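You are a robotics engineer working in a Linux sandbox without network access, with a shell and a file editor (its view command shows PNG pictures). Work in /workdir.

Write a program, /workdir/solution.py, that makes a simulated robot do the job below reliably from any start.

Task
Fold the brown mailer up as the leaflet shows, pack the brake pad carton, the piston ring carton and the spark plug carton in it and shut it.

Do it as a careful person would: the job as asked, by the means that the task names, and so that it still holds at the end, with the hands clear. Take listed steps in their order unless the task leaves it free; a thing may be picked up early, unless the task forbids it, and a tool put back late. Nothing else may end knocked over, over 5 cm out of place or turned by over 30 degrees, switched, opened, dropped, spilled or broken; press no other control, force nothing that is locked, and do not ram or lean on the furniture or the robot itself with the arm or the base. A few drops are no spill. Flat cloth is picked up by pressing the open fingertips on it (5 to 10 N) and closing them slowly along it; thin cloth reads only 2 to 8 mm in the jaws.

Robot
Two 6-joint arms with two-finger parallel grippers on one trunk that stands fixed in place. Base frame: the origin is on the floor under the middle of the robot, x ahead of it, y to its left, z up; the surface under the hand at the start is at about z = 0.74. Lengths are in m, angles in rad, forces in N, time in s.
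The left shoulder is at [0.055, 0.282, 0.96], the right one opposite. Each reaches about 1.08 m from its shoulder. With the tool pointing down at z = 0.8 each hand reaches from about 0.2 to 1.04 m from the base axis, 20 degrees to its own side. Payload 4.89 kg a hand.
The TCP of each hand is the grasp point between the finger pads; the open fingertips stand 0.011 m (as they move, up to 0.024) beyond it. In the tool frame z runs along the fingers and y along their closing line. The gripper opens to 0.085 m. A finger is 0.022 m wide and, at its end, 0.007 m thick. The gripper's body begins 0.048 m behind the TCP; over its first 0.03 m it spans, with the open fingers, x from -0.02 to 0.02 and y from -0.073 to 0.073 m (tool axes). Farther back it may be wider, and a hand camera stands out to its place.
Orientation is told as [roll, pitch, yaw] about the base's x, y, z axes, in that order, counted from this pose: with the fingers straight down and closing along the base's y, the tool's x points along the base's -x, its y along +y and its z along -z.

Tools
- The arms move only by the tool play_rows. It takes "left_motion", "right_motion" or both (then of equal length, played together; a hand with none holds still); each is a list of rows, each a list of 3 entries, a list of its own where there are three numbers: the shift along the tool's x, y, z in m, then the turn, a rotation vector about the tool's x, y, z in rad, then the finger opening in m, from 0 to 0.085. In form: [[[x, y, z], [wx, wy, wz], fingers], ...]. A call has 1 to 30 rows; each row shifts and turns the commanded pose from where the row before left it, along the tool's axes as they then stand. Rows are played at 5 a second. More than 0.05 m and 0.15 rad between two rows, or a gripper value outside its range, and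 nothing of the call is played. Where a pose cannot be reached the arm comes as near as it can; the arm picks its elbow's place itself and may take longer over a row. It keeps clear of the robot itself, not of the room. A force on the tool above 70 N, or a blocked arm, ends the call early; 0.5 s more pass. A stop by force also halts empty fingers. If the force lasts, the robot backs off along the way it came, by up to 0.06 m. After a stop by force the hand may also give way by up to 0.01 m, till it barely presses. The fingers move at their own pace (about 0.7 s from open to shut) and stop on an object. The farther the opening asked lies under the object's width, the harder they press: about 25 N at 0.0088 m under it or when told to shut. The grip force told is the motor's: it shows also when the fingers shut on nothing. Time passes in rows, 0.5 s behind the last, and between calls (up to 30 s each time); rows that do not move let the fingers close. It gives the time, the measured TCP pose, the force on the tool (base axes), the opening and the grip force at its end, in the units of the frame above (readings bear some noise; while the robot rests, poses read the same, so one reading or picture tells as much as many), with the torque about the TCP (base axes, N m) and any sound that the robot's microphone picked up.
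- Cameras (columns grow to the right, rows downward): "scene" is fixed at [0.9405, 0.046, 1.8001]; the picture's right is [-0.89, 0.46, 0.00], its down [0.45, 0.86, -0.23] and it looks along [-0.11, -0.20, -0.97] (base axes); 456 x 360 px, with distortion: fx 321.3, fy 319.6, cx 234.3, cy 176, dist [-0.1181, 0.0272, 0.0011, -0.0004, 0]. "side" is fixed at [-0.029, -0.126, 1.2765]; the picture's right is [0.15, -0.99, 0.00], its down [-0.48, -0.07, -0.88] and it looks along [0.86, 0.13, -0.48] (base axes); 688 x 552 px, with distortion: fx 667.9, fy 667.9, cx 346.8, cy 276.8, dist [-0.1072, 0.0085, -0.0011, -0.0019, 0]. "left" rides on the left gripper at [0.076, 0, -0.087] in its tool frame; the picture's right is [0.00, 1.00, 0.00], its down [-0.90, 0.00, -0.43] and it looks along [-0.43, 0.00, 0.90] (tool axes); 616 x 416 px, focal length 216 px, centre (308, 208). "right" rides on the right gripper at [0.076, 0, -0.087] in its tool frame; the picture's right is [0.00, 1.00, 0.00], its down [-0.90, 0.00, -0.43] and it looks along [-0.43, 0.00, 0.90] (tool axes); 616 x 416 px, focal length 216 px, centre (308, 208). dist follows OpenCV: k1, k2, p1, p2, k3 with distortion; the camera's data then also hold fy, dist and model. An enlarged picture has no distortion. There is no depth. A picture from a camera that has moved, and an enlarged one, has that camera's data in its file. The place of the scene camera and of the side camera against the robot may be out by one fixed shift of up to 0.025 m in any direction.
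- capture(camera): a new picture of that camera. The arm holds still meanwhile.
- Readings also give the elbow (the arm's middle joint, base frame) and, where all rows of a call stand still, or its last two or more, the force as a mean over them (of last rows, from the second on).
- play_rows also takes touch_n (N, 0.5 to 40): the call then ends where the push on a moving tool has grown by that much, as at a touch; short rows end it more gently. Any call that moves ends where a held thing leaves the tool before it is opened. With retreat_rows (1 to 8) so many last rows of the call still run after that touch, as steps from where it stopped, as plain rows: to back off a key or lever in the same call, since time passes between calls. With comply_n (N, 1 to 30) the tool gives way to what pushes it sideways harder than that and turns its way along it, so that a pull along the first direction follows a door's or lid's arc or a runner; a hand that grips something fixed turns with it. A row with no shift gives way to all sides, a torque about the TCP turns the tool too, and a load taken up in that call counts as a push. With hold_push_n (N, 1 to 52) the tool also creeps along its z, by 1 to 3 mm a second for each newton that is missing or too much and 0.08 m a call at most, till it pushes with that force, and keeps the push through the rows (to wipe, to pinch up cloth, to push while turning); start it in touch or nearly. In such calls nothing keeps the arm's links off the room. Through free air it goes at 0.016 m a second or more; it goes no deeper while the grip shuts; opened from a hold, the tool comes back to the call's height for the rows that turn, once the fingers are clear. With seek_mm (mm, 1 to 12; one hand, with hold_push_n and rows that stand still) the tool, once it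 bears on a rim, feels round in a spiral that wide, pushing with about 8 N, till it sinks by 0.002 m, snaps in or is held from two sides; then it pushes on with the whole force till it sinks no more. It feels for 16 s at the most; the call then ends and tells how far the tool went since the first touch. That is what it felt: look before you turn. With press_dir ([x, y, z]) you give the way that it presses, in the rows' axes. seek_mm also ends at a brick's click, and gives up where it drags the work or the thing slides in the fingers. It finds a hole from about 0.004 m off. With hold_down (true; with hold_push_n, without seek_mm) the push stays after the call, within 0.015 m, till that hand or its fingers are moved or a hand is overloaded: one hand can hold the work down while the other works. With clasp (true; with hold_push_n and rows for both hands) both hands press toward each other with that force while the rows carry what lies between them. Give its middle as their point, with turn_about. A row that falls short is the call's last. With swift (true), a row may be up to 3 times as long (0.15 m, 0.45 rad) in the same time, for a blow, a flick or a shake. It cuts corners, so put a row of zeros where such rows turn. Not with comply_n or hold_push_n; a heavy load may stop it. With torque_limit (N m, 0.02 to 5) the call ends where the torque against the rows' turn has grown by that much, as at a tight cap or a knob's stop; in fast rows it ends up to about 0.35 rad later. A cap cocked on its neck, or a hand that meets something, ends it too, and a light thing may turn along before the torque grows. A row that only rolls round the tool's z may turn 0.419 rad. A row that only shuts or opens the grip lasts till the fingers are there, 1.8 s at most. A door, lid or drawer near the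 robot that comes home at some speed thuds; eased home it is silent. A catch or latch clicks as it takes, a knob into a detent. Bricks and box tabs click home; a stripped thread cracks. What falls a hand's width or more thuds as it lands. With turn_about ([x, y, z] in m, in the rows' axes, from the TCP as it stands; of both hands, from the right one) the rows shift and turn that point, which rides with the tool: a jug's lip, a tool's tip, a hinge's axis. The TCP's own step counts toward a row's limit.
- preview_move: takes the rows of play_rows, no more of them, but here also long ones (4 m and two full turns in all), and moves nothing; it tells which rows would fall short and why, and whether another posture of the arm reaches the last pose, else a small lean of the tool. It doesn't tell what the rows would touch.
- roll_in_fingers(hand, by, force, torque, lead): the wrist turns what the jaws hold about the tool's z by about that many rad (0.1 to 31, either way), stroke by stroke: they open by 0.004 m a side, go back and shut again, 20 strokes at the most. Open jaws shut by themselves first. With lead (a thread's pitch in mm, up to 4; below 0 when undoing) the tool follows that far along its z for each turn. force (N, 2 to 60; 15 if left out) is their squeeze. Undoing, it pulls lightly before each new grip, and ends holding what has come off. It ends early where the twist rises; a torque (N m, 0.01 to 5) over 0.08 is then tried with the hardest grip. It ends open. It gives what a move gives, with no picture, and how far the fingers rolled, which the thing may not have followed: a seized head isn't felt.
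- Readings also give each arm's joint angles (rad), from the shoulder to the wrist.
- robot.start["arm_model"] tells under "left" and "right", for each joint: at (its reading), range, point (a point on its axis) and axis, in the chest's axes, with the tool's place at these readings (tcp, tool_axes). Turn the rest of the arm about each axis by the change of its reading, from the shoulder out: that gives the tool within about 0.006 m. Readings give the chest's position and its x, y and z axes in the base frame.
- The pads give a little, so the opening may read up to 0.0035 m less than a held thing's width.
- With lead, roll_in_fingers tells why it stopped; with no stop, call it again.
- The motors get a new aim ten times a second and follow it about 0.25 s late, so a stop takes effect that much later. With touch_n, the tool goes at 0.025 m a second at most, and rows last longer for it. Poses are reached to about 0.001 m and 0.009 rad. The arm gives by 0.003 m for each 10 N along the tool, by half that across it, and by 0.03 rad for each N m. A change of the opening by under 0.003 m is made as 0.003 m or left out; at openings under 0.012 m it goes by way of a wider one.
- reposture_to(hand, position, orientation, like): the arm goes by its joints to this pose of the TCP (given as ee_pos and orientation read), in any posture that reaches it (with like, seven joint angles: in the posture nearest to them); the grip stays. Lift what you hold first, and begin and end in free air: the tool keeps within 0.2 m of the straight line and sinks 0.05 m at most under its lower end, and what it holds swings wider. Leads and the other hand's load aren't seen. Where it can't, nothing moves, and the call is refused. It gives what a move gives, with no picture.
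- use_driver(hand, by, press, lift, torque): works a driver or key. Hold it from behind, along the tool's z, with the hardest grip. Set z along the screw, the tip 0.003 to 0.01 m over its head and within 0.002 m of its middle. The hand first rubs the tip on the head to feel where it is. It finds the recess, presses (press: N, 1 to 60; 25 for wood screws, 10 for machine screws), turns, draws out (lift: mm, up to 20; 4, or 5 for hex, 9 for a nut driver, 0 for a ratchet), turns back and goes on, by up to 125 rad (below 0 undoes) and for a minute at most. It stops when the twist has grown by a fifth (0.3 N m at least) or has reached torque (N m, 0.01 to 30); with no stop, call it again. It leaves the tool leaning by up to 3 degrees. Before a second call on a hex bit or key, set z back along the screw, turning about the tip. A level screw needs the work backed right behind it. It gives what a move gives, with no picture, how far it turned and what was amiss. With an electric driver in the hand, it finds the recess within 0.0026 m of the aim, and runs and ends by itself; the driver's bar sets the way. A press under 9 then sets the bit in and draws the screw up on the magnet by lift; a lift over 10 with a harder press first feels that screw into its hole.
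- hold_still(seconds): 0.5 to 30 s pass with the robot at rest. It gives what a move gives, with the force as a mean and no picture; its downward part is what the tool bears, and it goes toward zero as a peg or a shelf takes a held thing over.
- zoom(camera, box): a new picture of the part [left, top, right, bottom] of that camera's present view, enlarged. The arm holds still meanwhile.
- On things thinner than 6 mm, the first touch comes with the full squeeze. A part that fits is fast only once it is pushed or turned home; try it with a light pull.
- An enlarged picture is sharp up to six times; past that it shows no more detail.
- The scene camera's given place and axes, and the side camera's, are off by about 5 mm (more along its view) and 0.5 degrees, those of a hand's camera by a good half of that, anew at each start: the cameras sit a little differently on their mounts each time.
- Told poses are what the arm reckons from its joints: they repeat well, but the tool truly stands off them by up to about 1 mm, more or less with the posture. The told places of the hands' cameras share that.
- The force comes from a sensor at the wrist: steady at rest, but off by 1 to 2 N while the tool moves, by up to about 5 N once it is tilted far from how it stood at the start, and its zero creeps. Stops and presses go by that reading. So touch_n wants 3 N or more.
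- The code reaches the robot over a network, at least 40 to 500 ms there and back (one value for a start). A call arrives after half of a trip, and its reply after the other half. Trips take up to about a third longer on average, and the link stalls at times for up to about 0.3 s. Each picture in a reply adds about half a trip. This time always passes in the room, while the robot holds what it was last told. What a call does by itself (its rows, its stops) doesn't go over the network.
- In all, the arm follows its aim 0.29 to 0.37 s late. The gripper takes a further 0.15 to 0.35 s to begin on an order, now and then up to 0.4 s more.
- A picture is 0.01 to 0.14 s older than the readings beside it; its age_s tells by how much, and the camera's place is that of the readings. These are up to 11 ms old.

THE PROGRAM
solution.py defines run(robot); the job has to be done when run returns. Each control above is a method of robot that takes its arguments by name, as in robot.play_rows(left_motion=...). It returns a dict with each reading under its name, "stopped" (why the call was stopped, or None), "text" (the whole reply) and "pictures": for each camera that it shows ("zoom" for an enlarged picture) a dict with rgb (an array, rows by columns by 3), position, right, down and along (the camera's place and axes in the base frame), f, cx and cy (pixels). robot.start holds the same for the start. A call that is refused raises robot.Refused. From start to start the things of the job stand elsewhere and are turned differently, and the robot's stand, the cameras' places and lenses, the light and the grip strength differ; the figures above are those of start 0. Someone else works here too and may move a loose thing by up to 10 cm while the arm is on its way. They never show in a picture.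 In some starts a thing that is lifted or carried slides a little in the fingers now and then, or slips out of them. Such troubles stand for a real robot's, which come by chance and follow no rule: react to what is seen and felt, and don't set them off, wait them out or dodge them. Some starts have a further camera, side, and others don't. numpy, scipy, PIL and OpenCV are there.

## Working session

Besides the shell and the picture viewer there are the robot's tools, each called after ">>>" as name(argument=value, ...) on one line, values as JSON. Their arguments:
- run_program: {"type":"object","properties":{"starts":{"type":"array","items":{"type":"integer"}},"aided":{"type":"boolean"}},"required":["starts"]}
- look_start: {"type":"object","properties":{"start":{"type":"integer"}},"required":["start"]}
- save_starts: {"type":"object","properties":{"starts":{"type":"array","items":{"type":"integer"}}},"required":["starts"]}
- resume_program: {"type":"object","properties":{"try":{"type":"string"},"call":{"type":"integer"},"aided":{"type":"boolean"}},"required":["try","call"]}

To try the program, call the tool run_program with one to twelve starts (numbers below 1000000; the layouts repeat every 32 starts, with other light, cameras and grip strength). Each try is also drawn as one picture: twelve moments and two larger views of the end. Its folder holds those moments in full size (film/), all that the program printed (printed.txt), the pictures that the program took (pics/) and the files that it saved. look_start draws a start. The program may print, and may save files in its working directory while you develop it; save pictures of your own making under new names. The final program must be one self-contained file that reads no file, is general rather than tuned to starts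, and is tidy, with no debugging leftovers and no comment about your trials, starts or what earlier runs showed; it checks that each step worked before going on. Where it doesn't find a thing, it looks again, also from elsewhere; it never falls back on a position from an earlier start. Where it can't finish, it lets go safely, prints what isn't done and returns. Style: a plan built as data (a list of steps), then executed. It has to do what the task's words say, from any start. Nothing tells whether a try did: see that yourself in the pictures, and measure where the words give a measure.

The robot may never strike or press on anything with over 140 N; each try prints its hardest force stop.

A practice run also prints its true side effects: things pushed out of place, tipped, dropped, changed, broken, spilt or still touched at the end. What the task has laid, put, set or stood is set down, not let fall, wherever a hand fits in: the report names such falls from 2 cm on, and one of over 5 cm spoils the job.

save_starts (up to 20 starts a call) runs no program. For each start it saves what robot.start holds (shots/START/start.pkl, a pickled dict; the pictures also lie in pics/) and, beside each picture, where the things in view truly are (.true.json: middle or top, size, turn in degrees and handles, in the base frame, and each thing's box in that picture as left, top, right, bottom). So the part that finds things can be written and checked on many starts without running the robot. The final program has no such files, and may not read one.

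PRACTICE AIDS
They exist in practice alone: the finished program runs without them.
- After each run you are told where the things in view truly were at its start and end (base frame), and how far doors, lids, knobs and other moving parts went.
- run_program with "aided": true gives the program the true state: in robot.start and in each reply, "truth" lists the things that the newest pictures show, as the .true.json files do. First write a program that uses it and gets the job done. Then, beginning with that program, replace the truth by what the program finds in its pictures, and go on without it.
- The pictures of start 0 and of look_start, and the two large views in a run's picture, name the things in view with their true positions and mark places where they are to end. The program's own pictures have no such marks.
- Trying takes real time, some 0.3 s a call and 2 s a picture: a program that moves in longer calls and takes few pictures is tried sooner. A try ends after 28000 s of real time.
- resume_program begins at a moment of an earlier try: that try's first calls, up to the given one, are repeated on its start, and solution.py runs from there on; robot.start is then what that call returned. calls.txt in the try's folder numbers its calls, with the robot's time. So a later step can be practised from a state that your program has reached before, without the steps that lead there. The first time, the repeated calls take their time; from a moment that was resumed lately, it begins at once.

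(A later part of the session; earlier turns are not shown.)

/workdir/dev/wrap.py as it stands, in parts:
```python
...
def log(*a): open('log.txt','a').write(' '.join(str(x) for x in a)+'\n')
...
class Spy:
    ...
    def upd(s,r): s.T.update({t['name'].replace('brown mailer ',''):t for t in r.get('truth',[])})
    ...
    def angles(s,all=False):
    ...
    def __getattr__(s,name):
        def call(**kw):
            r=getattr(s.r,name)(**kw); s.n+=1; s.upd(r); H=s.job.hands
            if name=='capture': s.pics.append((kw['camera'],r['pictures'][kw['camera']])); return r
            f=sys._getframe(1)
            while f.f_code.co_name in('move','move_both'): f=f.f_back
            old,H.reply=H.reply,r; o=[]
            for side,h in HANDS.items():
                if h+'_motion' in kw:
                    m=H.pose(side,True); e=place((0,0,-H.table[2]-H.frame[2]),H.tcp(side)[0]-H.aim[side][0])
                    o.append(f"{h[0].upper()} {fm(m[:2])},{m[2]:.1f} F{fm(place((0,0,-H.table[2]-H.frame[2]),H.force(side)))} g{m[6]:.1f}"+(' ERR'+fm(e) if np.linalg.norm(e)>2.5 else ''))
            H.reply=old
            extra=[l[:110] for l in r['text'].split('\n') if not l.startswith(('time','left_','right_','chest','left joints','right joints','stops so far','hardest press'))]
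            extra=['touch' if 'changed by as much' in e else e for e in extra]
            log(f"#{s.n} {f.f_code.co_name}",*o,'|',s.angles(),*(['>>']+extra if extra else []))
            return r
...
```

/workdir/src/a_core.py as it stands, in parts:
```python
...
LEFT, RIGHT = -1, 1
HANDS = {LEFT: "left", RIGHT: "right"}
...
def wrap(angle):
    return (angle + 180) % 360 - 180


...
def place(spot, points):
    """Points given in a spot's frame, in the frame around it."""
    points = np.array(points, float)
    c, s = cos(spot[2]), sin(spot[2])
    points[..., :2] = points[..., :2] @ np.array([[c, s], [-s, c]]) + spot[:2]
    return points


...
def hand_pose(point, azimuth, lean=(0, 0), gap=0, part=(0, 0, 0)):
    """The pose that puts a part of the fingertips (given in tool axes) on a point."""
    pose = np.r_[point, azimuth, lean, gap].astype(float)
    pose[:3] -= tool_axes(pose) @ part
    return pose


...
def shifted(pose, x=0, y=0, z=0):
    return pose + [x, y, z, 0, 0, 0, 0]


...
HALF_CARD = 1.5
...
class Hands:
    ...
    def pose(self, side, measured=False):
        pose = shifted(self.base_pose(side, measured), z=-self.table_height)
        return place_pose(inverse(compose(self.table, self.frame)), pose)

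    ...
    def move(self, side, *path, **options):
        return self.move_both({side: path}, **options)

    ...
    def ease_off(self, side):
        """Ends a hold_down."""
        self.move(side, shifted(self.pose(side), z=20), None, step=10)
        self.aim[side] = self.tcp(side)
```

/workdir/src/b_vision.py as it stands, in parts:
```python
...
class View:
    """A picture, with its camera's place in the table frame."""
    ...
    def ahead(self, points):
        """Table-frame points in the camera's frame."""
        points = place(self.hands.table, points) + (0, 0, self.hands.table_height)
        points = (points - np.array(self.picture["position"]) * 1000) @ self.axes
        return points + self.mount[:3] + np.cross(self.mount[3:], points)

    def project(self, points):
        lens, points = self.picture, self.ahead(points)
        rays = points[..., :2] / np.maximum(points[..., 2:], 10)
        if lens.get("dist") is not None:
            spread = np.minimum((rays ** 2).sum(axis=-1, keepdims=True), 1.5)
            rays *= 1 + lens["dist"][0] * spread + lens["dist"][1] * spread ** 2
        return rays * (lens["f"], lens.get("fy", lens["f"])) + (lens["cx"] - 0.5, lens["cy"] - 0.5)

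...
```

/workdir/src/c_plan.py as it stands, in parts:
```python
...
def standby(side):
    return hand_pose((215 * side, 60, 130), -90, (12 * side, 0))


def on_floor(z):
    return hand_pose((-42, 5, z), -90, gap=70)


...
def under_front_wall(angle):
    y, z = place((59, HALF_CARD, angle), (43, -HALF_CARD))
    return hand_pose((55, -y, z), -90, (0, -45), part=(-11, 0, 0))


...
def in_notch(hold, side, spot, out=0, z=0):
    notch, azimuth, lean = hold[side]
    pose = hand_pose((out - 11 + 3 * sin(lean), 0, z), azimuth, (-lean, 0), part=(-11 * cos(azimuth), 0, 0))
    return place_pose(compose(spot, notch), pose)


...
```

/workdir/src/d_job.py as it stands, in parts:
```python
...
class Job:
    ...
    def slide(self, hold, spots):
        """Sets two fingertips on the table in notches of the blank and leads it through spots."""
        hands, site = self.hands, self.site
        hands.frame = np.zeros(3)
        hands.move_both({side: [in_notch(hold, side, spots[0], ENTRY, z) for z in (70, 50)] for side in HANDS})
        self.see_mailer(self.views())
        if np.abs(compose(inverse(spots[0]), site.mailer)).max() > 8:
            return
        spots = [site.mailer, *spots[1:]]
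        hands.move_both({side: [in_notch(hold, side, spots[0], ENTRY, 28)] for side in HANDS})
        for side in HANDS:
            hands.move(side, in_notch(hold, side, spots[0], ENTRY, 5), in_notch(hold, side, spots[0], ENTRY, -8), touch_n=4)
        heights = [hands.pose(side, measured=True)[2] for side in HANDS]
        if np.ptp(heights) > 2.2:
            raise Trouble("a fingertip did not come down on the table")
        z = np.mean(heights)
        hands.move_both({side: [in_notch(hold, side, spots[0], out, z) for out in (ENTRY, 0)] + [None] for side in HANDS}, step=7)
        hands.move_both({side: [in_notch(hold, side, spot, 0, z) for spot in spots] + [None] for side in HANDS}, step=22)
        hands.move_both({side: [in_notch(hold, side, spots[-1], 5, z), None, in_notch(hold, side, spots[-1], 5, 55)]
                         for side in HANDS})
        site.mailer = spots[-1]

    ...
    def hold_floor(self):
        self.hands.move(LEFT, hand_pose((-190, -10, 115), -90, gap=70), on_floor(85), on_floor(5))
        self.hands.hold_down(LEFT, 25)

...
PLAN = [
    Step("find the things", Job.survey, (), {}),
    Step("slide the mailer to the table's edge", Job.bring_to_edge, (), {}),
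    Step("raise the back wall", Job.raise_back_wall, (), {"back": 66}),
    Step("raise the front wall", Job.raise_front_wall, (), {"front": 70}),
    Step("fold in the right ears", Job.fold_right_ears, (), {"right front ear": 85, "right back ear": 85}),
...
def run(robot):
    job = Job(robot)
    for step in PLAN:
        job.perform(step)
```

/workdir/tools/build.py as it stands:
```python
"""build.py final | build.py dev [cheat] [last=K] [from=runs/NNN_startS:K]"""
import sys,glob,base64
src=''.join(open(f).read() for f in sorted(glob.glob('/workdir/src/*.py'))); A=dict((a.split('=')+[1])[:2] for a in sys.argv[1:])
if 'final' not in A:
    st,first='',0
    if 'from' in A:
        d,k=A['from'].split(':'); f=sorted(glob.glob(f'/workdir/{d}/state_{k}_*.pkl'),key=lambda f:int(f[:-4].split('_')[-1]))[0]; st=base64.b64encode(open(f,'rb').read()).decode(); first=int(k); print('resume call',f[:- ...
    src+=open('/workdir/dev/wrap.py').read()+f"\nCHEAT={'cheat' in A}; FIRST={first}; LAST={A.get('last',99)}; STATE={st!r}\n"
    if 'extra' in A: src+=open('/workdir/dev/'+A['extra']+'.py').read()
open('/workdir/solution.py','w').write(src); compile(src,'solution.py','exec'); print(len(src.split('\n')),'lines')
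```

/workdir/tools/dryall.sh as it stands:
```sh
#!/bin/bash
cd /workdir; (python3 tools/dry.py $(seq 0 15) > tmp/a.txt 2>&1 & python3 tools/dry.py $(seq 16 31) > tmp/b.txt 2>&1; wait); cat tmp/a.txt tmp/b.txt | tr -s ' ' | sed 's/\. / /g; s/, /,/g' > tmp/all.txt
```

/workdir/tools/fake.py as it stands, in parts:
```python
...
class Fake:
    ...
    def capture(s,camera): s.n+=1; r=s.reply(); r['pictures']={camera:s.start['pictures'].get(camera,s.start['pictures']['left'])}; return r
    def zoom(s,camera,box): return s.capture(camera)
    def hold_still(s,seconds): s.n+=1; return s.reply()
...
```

>>> run_program(starts=[4,0,6,30], aided=true)

```text
start 4: the program crashed; ended at 257 s after 112 calls; force stops 0; side effects: mailer left inner is still touched; picture: runs/044_start4/film.png
truly, at the start (base frame, m): brown mailer middle [0.633, -0.188, 0.741], turned -47.0 degrees; brake pad carton middle [0.471, 0.099, 0.751], turned 166.0 degrees; brown mailer inside top [0.636, -0.185, 0.743], turned -47.0 degrees; piston ring carton middle [0.753, 0.129, 0.749], turned 156.0 degrees; spark plug carton middle [0.861, -0.26, 0.752], turned -55.0 degrees; brown mailer left back ear middle [0.611, -0.043, 0.741], turned to 0.0 degrees (shut 90.0, open 0.0); brown mailer left inner wall middle [0.507, -0.054, 0.741], turned to 0.0 degrees (shut 90.0, open 0.0); brown mailer left lid wing middle [0.684, 0.007, 0.741], turned to 0.0 degrees (shut 90.0, open 0.0); brown mailer front wall middle [0.571, -0.247, 0.741], turned to 0.0 degrees (shut 90.0, open 0.0); brown mailer left wall top middle [0.527, -0.076, 0.741], turned to 0.0 degrees (shut 90.0, open 0.0); brown mailer left outer wall middle [0.547, -0.097, 0.741], turned to -0.0 degrees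 (shut 90.0, open 0.0); brown mailer right front ear middle [0.655, -0.334, 0.741], turned to -0.0 degrees (shut 90.0, open 0.0); brown mailer left front ear middle [0.489, -0.158, 0.741], turned to -0.0 degrees (shut 90.0, open 0.0); brown mailer right outer wall middle [0.719, -0.279, 0.741], turned to -0.0 degrees (shut 90.0, open 0.0); brown mailer right wall top middle [0.74, -0.301, 0.741], turned to 0.0 degrees (shut 90.0, open 0.0); brown mailer lid middle [0.756, -0.072, 0.741], turned to -0.0 degrees (shut 90.0, open 0.0)
truly, at the end (base frame, m): brown mailer middle [0.603, -0.22, 0.741], turned -48.0 degrees; brake pad carton middle [0.471, 0.099, 0.751], turned 166.0 degrees; brown mailer inside top [0.606, -0.218, 0.743], turned -48.0 degrees; piston ring carton middle [0.753, 0.129, 0.749], turned 156.0 degrees; spark plug carton middle [0.892, -0.32, 0.752], turned -135.0 degrees; brown mailer left inner wall middle [0.54, -0.151, 0.806], turned to 64.3 degrees (shut 90.0, open 0.0); brown mailer left wall top middle [0.524, -0.133, 0.794], turned to 27.9 degrees (shut 90.0, open 0.0); brown mailer left outer wall middle [0.53, -0.14, 0.766], turned to 67.5 degrees (shut 90.0, open 0.0); brown mailer left front ear middle [0.507, -0.179, 0.774], turned to 89.7 degrees (shut 90.0, open 0.0); brown mailer right back ear middle [0.707, -0.264, 0.775], turned to 73.5 degrees (shut 90.0, open 0.0); brown mailer right front ear middle [0.638, -0.323, 0.774], turned to 79.4 degrees (shut 90.0, open 0.0); brown mailer left back ear middle [0.572, -0.117, 0.775], turned to 84.6 degrees (shut 90.0, open 0.0); brown mailer right outer wall middle [0.687, -0.313, 0.742], turned to 0.6 degrees (shut 90.0, open 0.0); brown mailer right lid wing middle [0.754,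 -0.227, 0.843], turned to 0.0 degrees (shut 90.0, open 0.0); brown mailer right wall top middle [0.707, -0.335, 0.742], turned to 0.6 degrees (shut 90.0, open 0.0); brown mailer left lid wing middle [0.609, -0.072, 0.844], turned to 9.7 degrees (shut 90.0, open 0.0)
truly, parts that move: brown mailer left back ear turns from 90 (shut) to 0 (open) degrees: 0 at the start, -4.2 to 161.9 on the way, 84.6 at the end; brown mailer left inner wall turns from 90 (shut) to 0 (open) degrees: 0 at the start, 0 to 95.8 on the way, 64.3 at the end; brown mailer left lid wing turns from 90 (shut) to 0 (open) degrees: 0 at the start, 0 to 22.9 on the way, 9.7 at the end; brown mailer front wall turns from 90 (shut) to 0 (open) degrees: 0 at the start, -2.9 to 135 on the way, 92.2 at the end; brown mailer left wall top turns from 90 (shut) to 0 (open) degrees: 0 at the start, 0 to 31 on the way, 27.9 at the end; brown mailer left outer wall turns from 90 (shut) to 0 (open) degrees: -0 at the start, -0.1 to 90.5 on the way, 67.5 at the end; brown mailer right front ear turns from 90 (shut) to 0 (open) degrees: -0 at the start, -1.4 to 164.2 on the way, 79.4 at the end; brown mailer left front ear turns from 90 (shut) to 0 (open) degrees: -0 at the start, -1.4 to 172 on the way, 89.7 at the end
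Traceback (most recent call last):
  File "solution.py", line 1294, in run
    job.perform(step)
    ~~~~~~~~~~~^^^^^^
  File "solution.py", line 1377, in _perform
    try: return _o(self,step)
                ~~^^^^^^^^^^^
  File "solution.py", line 1258, in perform
    step.action(self, *step.arguments)
    ~~~~~~~~~~~^^^^^^^^^^^^^^^^^^^^^^^
  File "solution.py", line 1176, in lock_left_wall
    raise Trouble("the left wall's tabs did not click home")
<run_path>.Trouble: the left wall's tabs did not click home

start 0: the program crashed; ended at 242 s after 127 calls; force stops 0; side effects: mailer left side is still touched; mailer left inner is still touched; picture: runs/044_start0/film.png
truly, at the start (base frame, m): brown mailer middle [0.65, -0.071, 0.741], turned -64.0 degrees; brake pad carton middle [0.593, 0.181, 0.751], turned 7.0 degrees; brown mailer inside top [0.653, -0.07, 0.743], turned -64.0 degrees; piston ring carton middle [0.832, 0.18, 0.749], turned -100.0 degrees; spark plug carton middle [0.953, -0.205, 0.752], turned 57.0 degrees; brown mailer right inner wall middle [0.729, -0.237, 0.741], turned to 0.0 degrees (shut 90.0, open 0.0); brown mailer right wall top middle [0.716, -0.211, 0.741], turned to 0.0 degrees (shut 90.0, open 0.0); brown mailer right outer wall middle [0.704, -0.184, 0.741], turned to -0.0 degrees (shut 90.0, open 0.0); brown mailer right front ear middle [0.626, -0.217, 0.741], turned to -0.0 degrees (shut 90.0, open 0.0); brown mailer left inner wall middle [0.57, 0.095, 0.741], turned to 0.0 degrees (shut 90.0, open 0.0); brown mailer right back ear middle [0.778, -0.144, 0.741], turned to 0.0 degrees (shut 90.0, open 0.0); brown mailer left back ear middle [0.673, 0.074, 0.741], turned to 0.0 degrees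 (shut 90.0, open 0.0); brown mailer left wall top middle [0.583, 0.068, 0.741], turned to 0.0 degrees (shut 90.0, open 0.0); brown mailer left lid wing middle [0.758, 0.098, 0.741], turned to 0.0 degrees (shut 90.0, open 0.0); brown mailer left outer wall middle [0.596, 0.041, 0.741], turned to -0.0 degrees (shut 90.0, open 0.0); brown mailer front wall middle [0.573, -0.108, 0.741], turned to 0.0 degrees (shut 90.0, open 0.0)
truly, at the end (base frame, m): brown mailer middle [0.617, -0.087, 0.759], turned -46.0 degrees; brake pad carton middle [0.557, 0.229, 0.751], turned 45.0 degrees; brown mailer inside top [0.62, -0.084, 0.761], turned -46.0 degrees; piston ring carton middle [0.787, 0.282, 0.749], turned -45.0 degrees; spark plug carton middle [0.953, -0.205, 0.752], turned 57.0 degrees; brown mailer left wall top middle [0.557, -0.026, 0.828], turned to 75.2 degrees (shut 90.0, open 0.0); brown mailer left inner wall middle [0.559, -0.028, 0.802], turned to 95.4 degrees (shut 90.0, open 0.0); brown mailer left outer wall middle [0.551, -0.02, 0.801], turned to 89.0 degrees (shut 90.0, open 0.0); brown mailer left back ear middle [0.58, 0.002, 0.802], turned to 89.4 degrees (shut 90.0, open 0.0); brown mailer left front ear middle [0.529, -0.048, 0.802], turned to 89.4 degrees (shut 90.0, open 0.0); brown mailer right back ear middle [0.714, -0.134, 0.771], turned to 81.8 degrees (shut 90.0, open 0.0); brown mailer right front ear middle [0.662, -0.183, 0.771], turned to 85.3 degrees (shut 90.0, open 0.0); brown mailer right lid wing middle [0.754, -0.125, 0.852], turned to -0.6 degrees (shut 90.0, open 0.0); brown mailer left lid wing middle [0.604, 0.022, 0.887], turned to 10.0 degrees (shut 90.0, open 0.0); brown mailer right outer wall middle [0.703, -0.175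, 0.743], turned to 7.4 degrees (shut 90.0, open 0.0); brown mailer right wall top middle [0.724, -0.197, 0.742], turned to 1.2 degrees (shut 90.0, open 0.0)
truly, parts that move: brown mailer right inner wall turns from 90 (shut) to 0 (open) degrees: 0 at the start, 0 to 0 on the way, 0 at the end; brown mailer right wall top turns from 90 (shut) to 0 (open) degrees: 0 at the start, 0 to 1.2 on the way, 1.2 at the end; brown mailer right outer wall turns from 90 (shut) to 0 (open) degrees: -0 at the start, -0 to 9.8 on the way, 7.4 at the end; brown mailer right front ear turns from 90 (shut) to 0 (open) degrees: -0 at the start, -2.2 to 165.8 on the way, 85.3 at the end; brown mailer left inner wall turns from 90 (shut) to 0 (open) degrees: 0 at the start, 0 to 95.4 on the way, 95.4 at the end; brown mailer right back ear turns from 90 (shut) to 0 (open) degrees: 0 at the start, -0.8 to 159.8 on the way, 81.8 at the end; brown mailer left back ear turns from 90 (shut) to 0 (open) degrees: 0 at the start, -4.8 to 160.9 on the way, 89.4 at the end; brown mailer left wall top turns from 90 (shut) to 0 (open) degrees: 0 at the start, 0 to 98.7 on the way, 75.2 at the end
Traceback (most recent call last):
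  File "solution.py", line 1294, in run
    job.perform(step)
    ~~~~~~~~~~~^^^^^^
  File "solution.py", line 1377, in _perform
    try: return _o(self,step)
                ~~^^^^^^^^^^^
  File "solution.py", line 1258, in perform
    step.action(self, *step.arguments)
    ~~~~~~~~~~~^^^^^^^^^^^^^^^^^^^^^^^
  File "solution.py", line 1176, in lock_left_wall
    raise Trouble("the left wall's tabs did not click home")
<run_path>.Trouble: the left wall's tabs did not click home

start 6: the program crashed; ended at 75 s after 39 calls; force stops 0; side effects: none; picture: runs/044_start6/film.png
truly, at the start (base frame, m): brown mailer middle [0.726, -0.133, 0.741], turned 170.0 degrees; brake pad carton middle [0.756, 0.178, 0.751], turned 97.0 degrees; brown mailer inside top [0.725, -0.137, 0.743], turned 170.0 degrees; piston ring carton middle [0.557, 0.032, 0.749], turned 37.0 degrees; spark plug carton middle [0.936, -0.385, 0.752], turned -56.0 degrees; brown mailer right lid wing middle [0.592, -0.284, 0.741], turned to 0.0 degrees (shut 90.0, open 0.0); brown mailer tuck flap middle [0.684, -0.379, 0.741], turned to -0.0 degrees (shut 90.0, open 0.0); brown mailer right back ear middle [0.592, -0.196, 0.741], turned to 0.0 degrees (shut 90.0, open 0.0); brown mailer lid middle [0.697, -0.3, 0.741], turned to -0.0 degrees (shut 90.0, open 0.0); brown mailer back wall middle [0.711, -0.217, 0.741], turned to -0.0 degrees (shut 90.0, open 0.0); brown mailer right wall top middle [0.573, -0.107, 0.741], turned to 0.0 degrees (shut 90.0, open 0.0); brown mailer right inner wall middle [0.544, -0.102, 0.741], turned to 0.0 degrees (shut 90.0, open 0.0); brown mailer right outer wall middle [0.602, -0.112, 0.741], turned to -0.0 degrees (shut 90.0,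 open 0.0); brown mailer left lid wing middle [0.802, -0.319, 0.741], turned to 0.0 degrees (shut 90.0, open 0.0); brown mailer left back ear middle [0.831, -0.236, 0.741], turned to 0.0 degrees (shut 90.0, open 0.0); brown mailer right front ear middle [0.621, -0.03, 0.741], turned to -0.0 degrees (shut 90.0, open 0.0)
truly, at the end (base frame, m): brown mailer middle [0.726, -0.133, 0.741], turned 170.0 degrees; brake pad carton middle [0.769, 0.194, 0.751], turned 45.0 degrees; brown mailer inside top [0.725, -0.137, 0.743], turned 170.0 degrees; piston ring carton middle [0.539, 0.142, 0.749], turned 135.0 degrees; spark plug carton middle [0.936, -0.385, 0.752], turned -56.0 degrees; brown mailer right front ear middle [0.621, -0.03, 0.741], turned to -0.0 degrees (shut 90.0, open 0.0); brown mailer left lid wing middle [0.802, -0.319, 0.741], turned to 0.0 degrees (shut 90.0, open 0.0); brown mailer right inner wall middle [0.544, -0.102, 0.741], turned to 0.0 degrees (shut 90.0, open 0.0); brown mailer right wall top middle [0.573, -0.107, 0.741], turned to 0.0 degrees (shut 90.0, open 0.0); brown mailer right outer wall middle [0.602, -0.112, 0.741], turned to -0.0 degrees (shut 90.0, open 0.0); brown mailer tuck flap middle [0.684, -0.379, 0.741], turned to -0.0 degrees (shut 90.0, open 0.0); brown mailer lid middle [0.697, -0.3, 0.741], turned to -0.0 degrees (shut 90.0, open 0.0); brown mailer left back ear middle [0.831, -0.236, 0.741], turned to 0.0 degrees (shut 90.0, open 0.0); brown mailer front wall middle [0.74, -0.049, 0.741], turned to 0.0 degrees (shut 90.0, open 0.0); brown mailer right back ear middle [0.592, -0.196, 0.741], turned to 0.0 degrees (shut 90.0, open 0.0); brown mailer back wall middle [0.711, -0.217, 0.741], turned to -0.0 degrees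 (shut 90.0, open 0.0)
truly, parts that move: brown mailer right lid wing turns from 90 (shut) to 0 (open) degrees: 0 at the start, 0 to 0 on the way, 0 at the end; brown mailer tuck flap turns from 90 (shut) to 0 (open) degrees: -0 at the start, -0 to -0 on the way, -0 at the end; brown mailer right back ear turns from 90 (shut) to 0 (open) degrees: 0 at the start, 0 to 0 on the way, 0 at the end; brown mailer lid turns from 90 (shut) to 0 (open) degrees: -0 at the start, -0 to -0 on the way, -0 at the end; brown mailer back wall turns from 90 (shut) to 0 (open) degrees: -0 at the start, -0 to -0 on the way, -0 at the end; brown mailer right wall top turns from 90 (shut) to 0 (open) degrees: 0 at the start, 0 to 0 on the way, 0 at the end; brown mailer right inner wall turns from 90 (shut) to 0 (open) degrees: 0 at the start, 0 to 0 on the way, 0 at the end; brown mailer right outer wall turns from 90 (shut) to 0 (open) degrees: -0 at the start, -0 to -0 on the way, -0 at the end
Traceback (most recent call last):
  File "solution.py", line 1294, in run
    job.perform(step)
    ~~~~~~~~~~~^^^^^^
  File "solution.py", line 1377, in _perform
    try: return _o(self,step)
                ~~^^^^^^^^^^^
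  File "solution.py", line 1258, in perform
    step.action(self, *step.arguments)
    ~~~~~~~~~~~^^^^^^^^^^^^^^^^^^^^^^^
  File "solution.py", line 1048, in bring_to_edge
    self.slide(*stroke)
    ~~~~~~~~~~^^^^^^^^^
  File "solution.py", line 1029, in slide
    raise Trouble("a fingertip did not come down on the table")
<run_path>.Trouble: a fingertip did not come down on the table

start 30: the program crashed; ended at 46 s after 26 calls; force stops 0; side effects: none; picture: runs/044_start30/film.png
truly, at the start (base frame, m): brown mailer middle [0.77, -0.094, 0.742], turned -52.0 degrees; brake pad carton middle [0.623, 0.278, 0.751], turned -91.0 degrees; brown mailer inside top [0.773, -0.092, 0.743], turned -52.0 degrees; piston ring carton middle [0.845, 0.239, 0.749], turned -5.0 degrees; spark plug carton middle [1.026, -0.235, 0.752], turned -133.0 degrees; brown mailer front wall middle [0.703, -0.146, 0.741], turned to 0.0 degrees (shut 90.0, open 0.0); brown mailer left front ear middle [0.63, -0.05, 0.742], turned to 0.0 degrees (shut 90.0, open 0.0); brown mailer right front ear middle [0.777, -0.241, 0.741], turned to -0.0 degrees (shut 90.0, open 0.0); brown mailer left inner wall middle [0.658, 0.052, 0.742], turned to 0.0 degrees (shut 90.0, open 0.0); brown mailer left wall top middle [0.676, 0.029, 0.742], turned to -0.0 degrees (shut 90.0, open 0.0); brown mailer left outer wall middle [0.694, 0.005, 0.742], turned to 0.0 degrees (shut 90.0, open 0.0); brown mailer right outer wall middle [0.846, -0.193, 0.742], turned to 0.0 degrees (shut 90.0, open 0.0); brown mailer left back ear middle [0.763, 0.053, 0.742], turned to 0.0 degrees (shut 90.0, open 0.0); brown mailer right wall top middle [0.865, -0.217, 0.742], turned to -0.0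 degrees (shut 90.0, open 0.0); brown mailer right inner wall middle [0.882, -0.24, 0.742], turned to -0.0 degrees (shut 90.0, open 0.0); brown mailer left lid wing middle [0.841, 0.094, 0.742], turned to 0.0 degrees (shut 90.0, open 0.0)
truly, at the end (base frame, m): brown mailer middle [0.77, -0.094, 0.742], turned -52.0 degrees; brake pad carton middle [0.661, 0.37, 0.751], turned 45.0 degrees; brown mailer inside top [0.773, -0.092, 0.743], turned -52.0 degrees; piston ring carton middle [0.845, 0.239, 0.749], turned -5.0 degrees; spark plug carton middle [1.026, -0.235, 0.752], turned -133.0 degrees; brown mailer right back ear middle [0.911, -0.139, 0.742], turned to 0.0 degrees (shut 90.0, open 0.0); brown mailer left back ear middle [0.763, 0.053, 0.742], turned to 0.0 degrees (shut 90.0, open 0.0); brown mailer left lid wing middle [0.841, 0.094, 0.742], turned to 0.0 degrees (shut 90.0, open 0.0); brown mailer right lid wing middle [0.971, -0.074, 0.742], turned to -0.0 degrees (shut 90.0, open 0.0); brown mailer right outer wall middle [0.846, -0.193, 0.742], turned to 0.0 degrees (shut 90.0, open 0.0); brown mailer right wall top middle [0.865, -0.217, 0.742], turned to -0.0 degrees (shut 90.0, open 0.0); brown mailer left wall top middle [0.676, 0.029, 0.742], turned to -0.0 degrees (shut 90.0, open 0.0); brown mailer left outer wall middle [0.694, 0.005, 0.742], turned to 0.0 degrees (shut 90.0, open 0.0); brown mailer right inner wall middle [0.882, -0.24, 0.742], turned to -0.0 degrees (shut 90.0, open 0.0); brown mailer left inner wall middle [0.658, 0.052, 0.742], turned to 0.0 degrees (shut 90.0, open 0.0); brown mailer lid middle [0.905, 0.009, 0.742], turned to -0.0 degrees (shut 90.0, open 0.0)
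truly, parts that move: brown mailer front wall turns from 90 (shut) to 0 (open) degrees: 0 at the start, 0 to 0 on the way, 0 at the end; brown mailer left front ear turns from 90 (shut) to 0 (open) degrees: 0 at the start, 0 to 0 on the way, 0 at the end; brown mailer right front ear turns from 90 (shut) to 0 (open) degrees: -0 at the start, -0 to -0 on the way, -0 at the end; brown mailer left inner wall turns from 90 (shut) to 0 (open) degrees: 0 at the start, 0 to 0 on the way, 0 at the end; brown mailer left wall top turns from 90 (shut) to 0 (open) degrees: -0 at the start, -0 to -0 on the way, -0 at the end; brown mailer left outer wall turns from 90 (shut) to 0 (open) degrees: 0 at the start, 0 to 0 on the way, 0 at the end; brown mailer right outer wall turns from 90 (shut) to 0 (open) degrees: 0 at the start, 0 to 0 on the way, 0 at the end; brown mailer left back ear turns from 90 (shut) to 0 (open) degrees: 0 at the start, 0 to 0 on the way, 0 at the end
Traceback (most recent call last):
  File "solution.py", line 1294, in run
    job.perform(step)
    ~~~~~~~~~~~^^^^^^
  File "solution.py", line 1377, in _perform
    try: return _o(self,step)
                ~~^^^^^^^^^^^
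  File "solution.py", line 1258, in perform
    step.action(self, *step.arguments)
    ~~~~~~~~~~~^^^^^^^^^^^^^^^^^^^^^^^
  File "solution.py", line 1048, in bring_to_edge
    self.slide(*stroke)
    ~~~~~~~~~~^^^^^^^^^
  File "solution.py", line 1029, in slide
    raise Trouble("a fingertip did not come down on the table")
<run_path>.Trouble: a fingertip did not come down on the table
```

```bash
cd /workdir; grep -v "hold_down\|ease_off\|stand_by" runs/044_start4/log.txt | cut -c1-190 | sed -n '1,200p'
```

```text
#2 views_from L 230,67,305.1 F1,1,0 g0.0 R 600,47,285.0 F1,-3,1 g0.0 | 
#5 views_from L 347,151,203.5 F-0,0,0 g0.0 R 545,86,189.1 F0,-0,0 g0.0 | 
  cartons#7 blue err 0,1,0 red err -1,3,-0 yellow err 1,1,3
== 0 find the things #0-7 t14 @-0,-0,-0
#8 pick_up R 642,226,59.0 F-1,-1,0 g47.6 | 
  cartons#9 yellow err 1,0,-1
#10 pick_up R 642,225,30.2 F-0,-0,1 g47.6 | 
#11 pick_up R 642,225,6.6 F0,-1,1 g47.6 | 
#12 pick_up R 642,225,6.8 F-1,-1,0 g24.1 | 
#13 pick_up R 642,225,49.2 F-0,-0,0 g24.1 | spa@210,116,-9z54
#14 park R 705,206,26.9 F0,-1,0 g24.1 | spa@273,98,-88z32
#15 set_down R 705,205,7.2 F1,-0,0 g24.1 | spa@274,98,-88z12 >> touch
#16 set_down R 705,205,7.5 F0,-1,0 g28.0 | 
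#17 set_down R 705,206,84.8 F0,-0,-1 g28.0 | 
#18 views_from L 325,164,203.5 F-1,0,0 g0.0 R 522,88,188.7 F1,-0,-0 g0.0 | 
  see#20 err 0.1,0.3,0.2 -> 188
  cartons#20 blue err 1,1,0 red err -4,3,0 yellow err 0,-1,3
#21 slide L 289,249,49.1 F-1,-0,0 g0.0 R 578,242,49.5 F1,-0,0 g0.0 | 
  see#23 err -0.1,0.4,0.2 -> 676
#24 slide L 289,249,27.3 F-0,-0,0 g0.0 R 578,243,27.4 F1,0,0 g0.0 | 
#25 slide L 289,249,-0.4 F-0,-0,1 g0.0 ERR1,-0,8 |  >> touch
#26 slide R 578,242,-0.5 F0,1,1 g0.0 ERR0,2,8 |  >> touch
#27 slide L 312,240,-0.4 F-1,0,1 g0.0 R 553,233,-0.2 F0,0,-0 g0.0 | 
#28 slide L 299,195,-0.3 F-1,0,0 g0.0 R 540,195,-0.4 F0,0,0 g0.0 | @-2,-39,2
#29 slide L 295,196,54.8 F-0,-0,-0 g0.0 R 545,196,54.4 F0,0,0 g0.0 | 
#30 views_from L 314,123,203.9 F-0,0,0 g0.0 R 512,85,188.6 F1,-0,-0 g0.0 | 
  see#32 err -0.4,0.3,-0.7 -> 440
  cartons#32 blue err 1,0,1 red err -4,3,-1 yellow err -0,-0,4
  see#35 err 0.2,-0.1,-0.6 -> 0
== 1 slide the mailer to the table's edge #7-35 t67 @-0,0,1
#36 raise_back_wall L -150,175,38.1 F-1,1,3 g0.0 R 0,-95,12.2 F1,-3,1 g85.1 | 
#37 raise_back_wall R 0,-96,-3.8 F1,-4,4 g85.1 | F=-3 @-1,-8,1z32 tilt23
#38 raise_back_wall L -114,174,38.3 F-2,1,2 g0.0 | 
#39 raise_back_wall R -0,-96,5.8 F1,-3,0 g85.1 | @-1,-5,1z22 tilt14
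#40 raise_back_wall R 0,-12,17.1 F2,-3,10 g85.1 ERR0,0,3 | F=2 B=10 Lid=5 LW=11 @1,-4,-0z8 tilt6
#42 raise_back_wall L -76,78,95.8 F-3,3,3 g0.0 | B=81 LW=10
#43 raise_back_wall L -60,7,58.1 F1,5,8 g0.0 | B=137 Lid=3 LBE=-4
#44 raise_back_wall L -187,120,109.4 F-1,0,2 g0.0 | B=67 LBE=-1
  see#48 err 0.3,-0.1,-0.2 -> 100
== 2 raise the back wall #35-48 t101 B=67 LW=10 @-0,0,0
#49 hold_floor L -43,4,5.4 F1,-0,1 g70.0 | 
#51 raise_front_wall R 55,-109,-14.8 F3,-9,2 g0.0 | 
#52 raise_front_wall R 55,-99,24.9 F3,-7,-3 g0.0 | F=45
#53 raise_front_wall R 56,-34,25.6 F2,-8,7 g0.0 ERR1,-1,5 | F=135
#54 raise_front_wall R 56,-119,81.0 F2,-5,1 g0.0 | F=70
#55 raise_front_wall R 216,-49,131.5 F-1,-1,1 g0.0 | 
  see#60 err 1.1,-0.4,0.4 -> 0
== 3 raise the front wall #48-60 t129 F=70 B=66 LW=10 @-1,0,-0
#61 hold_floor L -42,5,5.2 F-0,-0,0 g70.0 | 
#63 sweep_ears R 135,94,13.8 F-1,-0,2 g0.0 | 
#64 sweep_ears R 58,52,31.2 F1,-3,2 g0.0 | B=61 RBE=158
#65 sweep_ears R 135,-94,15.1 F1,-1,1 g0.0 | 
#66 sweep_ears R 57,-51,31.5 F1,-1,1 g0.0 | F=60 RFE=164 RBE=83
#67 sweep_ears R 101,-28,95.3 F-0,-1,0 g0.0 | RFE=86
  see#72 err 1.4,-0.0,0.4 -> 0 RFE=80(86)
== 4 fold in the right ears #60-72 t160 F=59 B=61 RFE=86 RBE=83 LW=10 @-1,0,-0
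#73 take_front_wall R 55,-70,14.9 F1,-3,1 g49.6 | 
#74 pinch R 56,-64,16.7 F1,-2,1 g2.8 | F=72
#75 sweep_ears L -135,96,10.1 F-1,0,2 g0.0 | 
#76 sweep_ears L -57,55,30.9 F-0,-0,1 g0.0 | B=59 Lid=0 LBE=162
#77 sweep_ears L -134,-93,15.8 F0,0,2 g0.0 | LBE=85
#78 sweep_ears L -56,-50,29.9 F1,2,2 g0.0 | LFE=172
#79 sweep_ears L -99,-27,92.1 F-0,0,1 g0.0 | LFE=90
#80 leave_front_wall R 55,-64,16.1 F2,-2,0 g40.0 | 
#81 leave_front_wall R 56,-89,86.0 F2,-2,1 g40.0 | 
  see#84 err 1.6,-0.1,-0.2 -> 0 RFE=68(86) LFE=84(90)
== 5 fold in the left ears #72-84 t191 F=71 B=58 LFE=90 RFE=86 LBE=85 RBE=83 LW=10 @-2,0,0
#85 take_front_wall R 55,-68,16.0 F2,-2,1 g50.4 | 
#86 pinch R 56,-64,16.2 F1,-3,2 g2.8 | 
#87 get_under_side L -240,-0,10.7 F-1,1,3 g0.0 R 58,-64,22.1 F1,-2,2 g2.8 | RO=7 @1,-1,0z15 tilt8
#88 get_under_side L -193,0,10.9 F-1,1,3 g0.0 | 
#89 get_under_side L -183,-0,45.7 F-1,1,1 g0.0 R 56,-64,16.8 F2,-2,1 g2.8 | LO=29 LT=7 LI=6 RO=1 @-1,-1,0 tilt1
#90 crease_left_wall L -102,0,98.1 F-2,0,3 g0.0 R 56,-61,17.1 F2,-1,0 g2.8 | F=85 LBE=87 LO=86
#91 crease_left_wall L -189,0,30.5 F-1,1,3 g0.0 R 55,-64,16.4 F-0,-2,2 g2.8 | F=72 LBE=84 LO=41 LT=1 LI=1
#92 crease_left_wall L -240,-0,60.5 F-1,1,2 g0.0 | 
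#93 leave_front_wall R 55,-64,16.1 F2,-2,1 g40.0 | @-1,-1,0
#94 leave_front_wall R 55,-88,86.1 F2,-2,0 g40.0 | 
  see#97 err 1.2,-0.2,0.0 -> 0 RFE=60(86) LFE=84(90) LBE=81(84)
== 6 raise the left wall #84-97 t222 F=71 B=58 LFE=90 RFE=86 LBE=84 RBE=83 LO=41 LW=10 @-1,0,-0
#98 lock_left_wall L -190,0,30.8 F-2,0,3 g0.0 R 99,-0,63.2 F1,-1,-0 g85.1 | 
#99 lock_left_wall R 95,1,48.7 F-0,0,5 g28.0 ERR1,1,7 | F=92 RFE=93 @-2,7,1 >> stopped in row 6 (right hand): the held thing left the tool; the commanded pose is now the measured one
#100 lock_left_wall R 95,0,43.2 F1,0,10 g29.1 | 
#101 lock_left_wall R 95,-1,37.9 F1,-0,7 g30.5 | 
#102 lock_left_wall L -109,0,97.4 F-1,1,2 g0.0 | LBE=86 LO=83 LT=4 @-2,7,1 tilt1
#103 roll_over L -87,1,64.8 F-2,0,4 g55.7 | RFE=104 LBE=95 LO=90 LT=30 LI=12 @14,4,-1
#104 roll_over R 94,0,41.7 F0,1,2 g28.3 | RFE=100 LT=28 LI=10 @17,3,-2
#105 roll_over L -86,0,25.3 F-5,0,14 g49.3 ERR-0,0,9 | RFE=76 LBE=91 RBE=74 LT=13 LI=96 @-3,1,-2
#106 roll_over L -94,1,31.0 F0,-0,4 g35.6 | RFE=79 LBE=87 LO=85 LT=26 LI=77 @-0,-1,-2
#107 roll_over L -94,1,31.9 F-0,-0,5 g34.7 ERR1,0,4 | LT=29 LI=72 >> stopped in row 3 (left hand): the held thing left the tool; the commanded pose is now the measured one
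#108 roll_over L -94,0,30.5 F2,-0,8 g35.3 ERR1,0,2 | 
#109 roll_over L -90,-0,62.0 F-0,0,8 g0.0 | LO=66 LI=74
#110 roll_over L -86,-0,60.9 F2,-1,30 g0.0 ERR4,-0,15 | LBE=93 LO=70 LI=77
#111 roll_over L -91,-0,68.3 F-1,0,0 g0.0 | LBE=85 LO=67 LI=66
#112 lock_left_wall R 94,0,68.4 F1,-1,0 g28.0 | 
!! Trouble the left wall's tabs did not click home 
== 7 roll the left wall over and lock it #97-112 t257 F=92 B=58 LFE=90 RFE=79 LBE=85 RBE=74 LO=68 LT=28 LI=64 LW=10 @1,-1,-3
```

```bash
cd /workdir && grep "slide\|see#\|==" runs/044_start0/log.txt | cut -c1-170; tail -14 runs/044_start0/log.txt | cut -c1-190; for s in 6 30; do tail -6 runs/044_start$s/log.txt | head -4| cut -c1-170; done
```

```text
== 0 find the things #0-7 t13 @-0,1,1
  see#22 err -0.0,-0.6,-0.6 -> 0
  see#35 err -0.2,-0.4,-0.6 -> 0
#36 slide L 264,281,49.6 F-0,-0,0 g0.0 R 538,183,49.7 F-0,0,-0 g0.0 | 
  see#38 err -0.0,-1.1,-0.5 -> 1256
#39 slide L 264,280,27.7 F-0,-0,-0 g0.0 R 538,183,27.8 F-0,0,-1 g0.0 | 
#40 slide L 263,280,-0.4 F-0,0,1 g0.0 ERR-1,1,8 |  >> touch
#41 slide R 538,183,-0.8 F0,-0,-0 g0.0 ERR0,-0,7 |  >> touch
#42 slide L 284,263,-0.5 F-1,0,0 g0.0 R 512,183,-0.7 F1,0,0 g0.0 | 
#43 slide L 214,194,-0.6 F-0,-0,0 g0.0 R 456,194,1.2 F2,0,3 g0.0 | @-1,-34,20
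#44 slide L 210,196,54.5 F-0,0,-1 g0.0 R 460,196,55.1 F1,1,-1 g0.0 | @-0,-32,20
  see#47 err -0.1,-0.5,-0.4 -> 168
  see#50 err -0.3,-0.4,-0.3 -> 0
== 1 slide the mailer to the table's edge #7-50 t79 @0,0,0
  see#63 err 0.3,-0.5,0.1 -> 1068
== 2 raise the back wall #50-63 t110 B=66 LW=11 @-0,1,-0
  see#75 err 0.2,-0.4,-0.5 -> 604
== 3 raise the front wall #63-75 t132 F=70 B=66 LW=11 @-0,0,0
  see#87 err 0.5,-0.3,-0.5 -> 0
== 4 fold in the right ears #75-87 t158 F=60 B=60 RFE=85 RBE=82 LW=11 @-1,0,0
  see#99 err 0.0,-0.1,-0.6 -> 0 LFE=84(89)
== 5 fold in the left ears #87-99 t185 F=70 B=58 LFE=89 RFE=85 LBE=83 RBE=82 LW=11 @-0,0,1
  see#112 err 0.4,1.0,-0.5 -> 0 LFE=83(89)
== 6 raise the left wall #99-112 t211 F=70 B=58 LFE=89 RFE=85 LBE=83 RBE=82 LO=40 LW=11 @-0,-1,1
== 7 roll the left wall over and lock it #112-127 t242 F=92 B=58 LFE=89 RFE=85 LBE=89 RBE=82 LO=89 LT=75 LI=95 RO=7 LW=10 @-4,-0,-0z19 tilt9
#116 lock_left_wall L -110,-0,97.4 F-2,2,0 g0.0 | LBE=89 LO=83 LT=4 LI=4
#117 roll_over L -87,-0,65.6 F-3,2,0 g58.8 | LO=90 LT=41 LI=12
#118 roll_over R 95,-0,42.9 F1,1,4 g28.9 | 
#119 roll_over L -81,0,20.5 F-1,1,-0 g31.2 ERR2,0,6 | LT=99 LI=47 @3,-0,1 >> stopped in row 9 (right hand): the held thing left the tool; the commanded pose is now the measured one
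#120 roll_over L -85,-0,14.9 F0,1,1 g30.0 | LI=53 @0,-0,1 >> stopped in row 2 (left hand): the held thing left the tool; the commanded pose is now the measured one
#121 roll_over L -84,-0,14.7 F0,1,2 g30.0 | 
#122 roll_over L -95,0,18.3 F-2,0,1 g19.6 | RFE=84 RBE=81 LT=84 LI=81 @-4,-0,1 tilt1
#123 roll_over L -95,0,17.3 F1,0,1 g30.8 | LO=88 LI=73 @-4,-0,1
#124 roll_over L -92,0,60.6 F-3,0,0 g14.4 | RFE=90 RBE=86 LT=87 LI=77 RO=8 @-4,-0,1z14 tilt7
#125 roll_over L -91,0,46.6 F-2,0,1 g14.4 | RO=3 @0,-0,1z7 tilt3
#126 roll_over L -91,0,69.9 F-0,-0,-2 g12.3 | LT=75 LI=95 RO=10 @-5,-1,1z18 tilt10
#127 lock_left_wall R 95,-0,71.8 F0,-0,-0 g27.9 | RFE=85 RBE=82 RO=7
!! Trouble the left wall's tabs did not click home 
== 7 roll the left wall over and lock it #112-127 t242 F=92 B=58 LFE=89 RFE=85 LBE=89 RBE=82 LO=89 LT=75 LI=95 RO=7 LW=10 @-4,-0,-0z19 tilt9
  see#36 err 0.6,-1.0,0.5 -> 0
#37 slide L 205,137,29.1 F1,1,1 g0.0 R 646,37,31.4 F1,0,-0 g0.0 | 
#38 slide L 205,136,-0.8 F-1,1,2 g0.0 ERR0,0,7 |  >> touch
#39 slide R 646,37,3.0 F0,0,-0 g0.0 ERR-1,0,8 |  >> touch
  see#23 err 1.0,0.6,-0.5 -> 3784
#24 slide L 335,277,29.4 F0,0,0 g0.0 R 622,239,32.4 F-0,1,-1 g0.0 | 
#25 slide L 334,278,-0.7 F0,0,2 g0.0 ERR0,1,7 |  >> touch
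#26 slide R 622,239,3.1 F-0,1,0 g0.0 ERR0,0,8 |  >> touch
```

```bash
cd /workdir
python3 - <<'E'
p='dev/wrap.py'; s=open(p).read()
s=s.replace('''g{m[6]:.1f}"+''','''g{m[6]:.1f}"+(f"/{r[h+'_finger_force']:.0f}N" if m[6]>.5 and r[h+'_finger_force']>2 else '')+''')
s=s.replace("extra=['touch' if 'changed by as much' in e else e for e in extra]","extra=['touch' if 'changed by as much' in e else 'LEFT-TOOL '+e[11:24] if 'left the tool' in e else e for e in extra]")
s+='''def run(robot,_o=run):
    try: _o(robot)
    except Exception as e: log('!! END',type(e).__name__,e,'' if isinstance(e,Trouble) else traceback.format_exc())
def snap(job,name,at=(0,0,40),rad=170,cam='side'):
    s=job.robot; H=job.hands
    if not hasattr(s,'cams') or not isinstance(s.cams,dict): s.cams={}
    if cam not in s.cams:
        try: s.cams[cam]=s.capture(camera=cam)['pictures'][cam]
        except s.Refused: return snap(job,name,at,rad,'scene')
    c=s.cams[cam]; v=View(c,H,np.zeros(6)); p=place(job.site.mailer,at); u,w=v.project(p); k=c['f']*rad/v.ahead(p)[2]; Hh,Ww=c['rgb'].shape[:2]
    r=s.r.zoom(camera=cam,box=[int(max(0,u-k)),int(max(0,w-k*.78)),int(min(Ww,u+k)),int(min(Hh,w+k*.78))]); s.n+=1; s.upd(r)
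    cv2.imwrite(name+'.png',r['pictures']['zoom']['rgb'][:,:,::-1]); log('  pic',name,s.angles())
'''
open(p,'w').write(s)
p='src/d_job.py'; s=open(p).read()
s=s.replace('heights = [hands.pose(side, measured=True)[2] for side in HANDS]','heights = [(hands.pose(side, measured=True) - in_notch(hold, side, spots[0]))[2] for side in HANDS]')
open(p,'w').write(s)
E
cat > dev/x1.py <<'E'
def x1(self):
    hands, below = self.hands, shifted(under_front_wall(0), y=2, z=-8)
    self.hold_floor()
    hands.move(RIGHT, shifted(below, 60, -35, 60), shifted(below, y=-30), None, below)
    hands.move(RIGHT, *map(under_front_wall, (0, 15, 30, 45)), None, step=8)
    hands.move(RIGHT, *map(under_front_wall, (60, 75, 90, 105, 120, 130, 140)), None, None, step=12)
    hands.ease_off(LEFT); hands.move(LEFT,on_floor(100),standby(LEFT))
    def P(a,lean):
        y, z = place((59, HALF_CARD, a), (45, -HALF_CARD))
        return hand_pose((55, -y, z), -90, (0, -lean), part=(-11, 0, 0))
    for a,l in((145,30),(152,20),(160,12),(167,8),(174,5),(181,5)):
        hands.move(RIGHT,P(a,l),None,step=10)
        if self.robot.T['front wall']['now']>155: break
    snap(self,'a')
    hands.move(RIGHT,P(150,15),P(135,30),*map(under_front_wall,(120,100,80,60)),shifted(under_front_wall(60), 0, -30, 50),step=20)
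    snap(self,'b')
    self.robot.hold_still(seconds=10)
PLAN[3]=PLAN[3]._replace(action=x1)
E
python3 tools/build.py dev cheat from=runs/044_start4:3 last=3 extra=x1
```

```text
resume call 48
1414 lines
```

>>> resume_program(try="044_start4", call=48, aided=true)

```text
start 4: the program ran to its end; ended at 151 s after 22 calls; force stops 0; side effects: none; picture: runs/045_start4/film.png
truly, at the start (base frame, m): brown mailer middle [0.633, -0.188, 0.741], turned -47.0 degrees; brake pad carton middle [0.471, 0.099, 0.751], turned 166.0 degrees; brown mailer inside top [0.636, -0.185, 0.743], turned -47.0 degrees; piston ring carton middle [0.753, 0.129, 0.749], turned 156.0 degrees; spark plug carton middle [0.861, -0.26, 0.752], turned -55.0 degrees; brown mailer left back ear middle [0.611, -0.043, 0.741], turned to 0.0 degrees (shut 90.0, open 0.0); brown mailer left inner wall middle [0.507, -0.054, 0.741], turned to 0.0 degrees (shut 90.0, open 0.0); brown mailer left lid wing middle [0.684, 0.007, 0.741], turned to 0.0 degrees (shut 90.0, open 0.0); brown mailer front wall middle [0.571, -0.247, 0.741], turned to 0.0 degrees (shut 90.0, open 0.0); brown mailer left wall top middle [0.527, -0.076, 0.741], turned to 0.0 degrees (shut 90.0, open 0.0); brown mailer left outer wall middle [0.547, -0.097, 0.741], turned to -0.0 degrees (shut 90.0, open 0.0); brown mailer right front ear middle [0.655, -0.334, 0.741], turned to -0.0 degrees (shut 90.0, open 0.0); brown mailer left front ear middle [0.489, -0.158, 0.741], turned to -0.0 degrees (shut 90.0, open 0.0); brown mailer right outer wall middle [0.719, -0.279, 0.741], turned to -0.0 degrees (shut 90.0, open 0.0); brown mailer right wall top middle [0.74, -0.301, 0.741], turned to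 0.0 degrees (shut 90.0, open 0.0); brown mailer lid middle [0.756, -0.072, 0.741], turned to -0.0 degrees (shut 90.0, open 0.0)
truly, at the end (base frame, m): brown mailer middle [0.635, -0.183, 0.741], turned -32.0 degrees; brake pad carton middle [0.471, 0.099, 0.751], turned 166.0 degrees; brown mailer inside top [0.637, -0.18, 0.743], turned -32.0 degrees; piston ring carton middle [0.753, 0.129, 0.749], turned 156.0 degrees; spark plug carton middle [0.892, -0.32, 0.752], turned -135.0 degrees; brown mailer left lid wing middle [0.6, -0.037, 0.843], turned to 9.8 degrees (shut 90.0, open 0.0); brown mailer left back ear middle [0.569, -0.059, 0.764], turned to -0.8 degrees (shut 90.0, open 0.0); brown mailer right inner wall middle [0.791, -0.28, 0.742], turned to -0.0 degrees (shut 90.0, open 0.0); brown mailer right front ear middle [0.702, -0.304, 0.765], turned to 0.0 degrees (shut 90.0, open 0.0); brown mailer left inner wall middle [0.478, -0.086, 0.742], turned to 0.0 degrees (shut 90.0, open 0.0); brown mailer left wall top middle [0.503, -0.102, 0.742], turned to 0.0 degrees (shut 90.0, open 0.0); brown mailer right wall top middle [0.766, -0.264, 0.742], turned to 0.0 degrees (shut 90.0, open 0.0); brown mailer left outer wall middle [0.528, -0.117, 0.742], turned to 0.0 degrees (shut 90.0, open 0.0); brown mailer right outer wall middle [0.741, -0.249, 0.742], turned to 0.1 degrees (shut 90.0, open 0.0); brown mailer right lid wing middle [0.782, -0.146, 0.842], turned to 0.0 degrees (shut 90.0, open 0.0); brown mailer right back ear middle [0.775, -0.186, 0.764], turned to -0.8 degrees (shut 90.0, open 0.0)
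truly, parts that move: brown mailer left back ear turns from 90 (shut) to 0 (open) degrees: 0 at the start, -4.2 to 0 on the way, -0.8 at the end; brown mailer left inner wall turns from 90 (shut) to 0 (open) degrees: 0 at the start, 0 to 0 on the way, 0 at the end; brown mailer left lid wing turns from 90 (shut) to 0 (open) degrees: 0 at the start, 0 to 22.9 on the way, 9.8 at the end; brown mailer front wall turns from 90 (shut) to 0 (open) degrees: 0 at the start, -2.9 to 132.9 on the way, 68.7 at the end; brown mailer left wall top turns from 90 (shut) to 0 (open) degrees: 0 at the start, 0 to 0 on the way, 0 at the end; brown mailer left outer wall turns from 90 (shut) to 0 (open) degrees: -0 at the start, -0.1 to 0.1 on the way, 0 at the end; brown mailer right front ear turns from 90 (shut) to 0 (open) degrees: -0 at the start, -0 to 1.3 on the way, 0 at the end; brown mailer left front ear turns from 90 (shut) to 0 (open) degrees: -0 at the start, -0 to 0.1 on the way, 0 at the end
```

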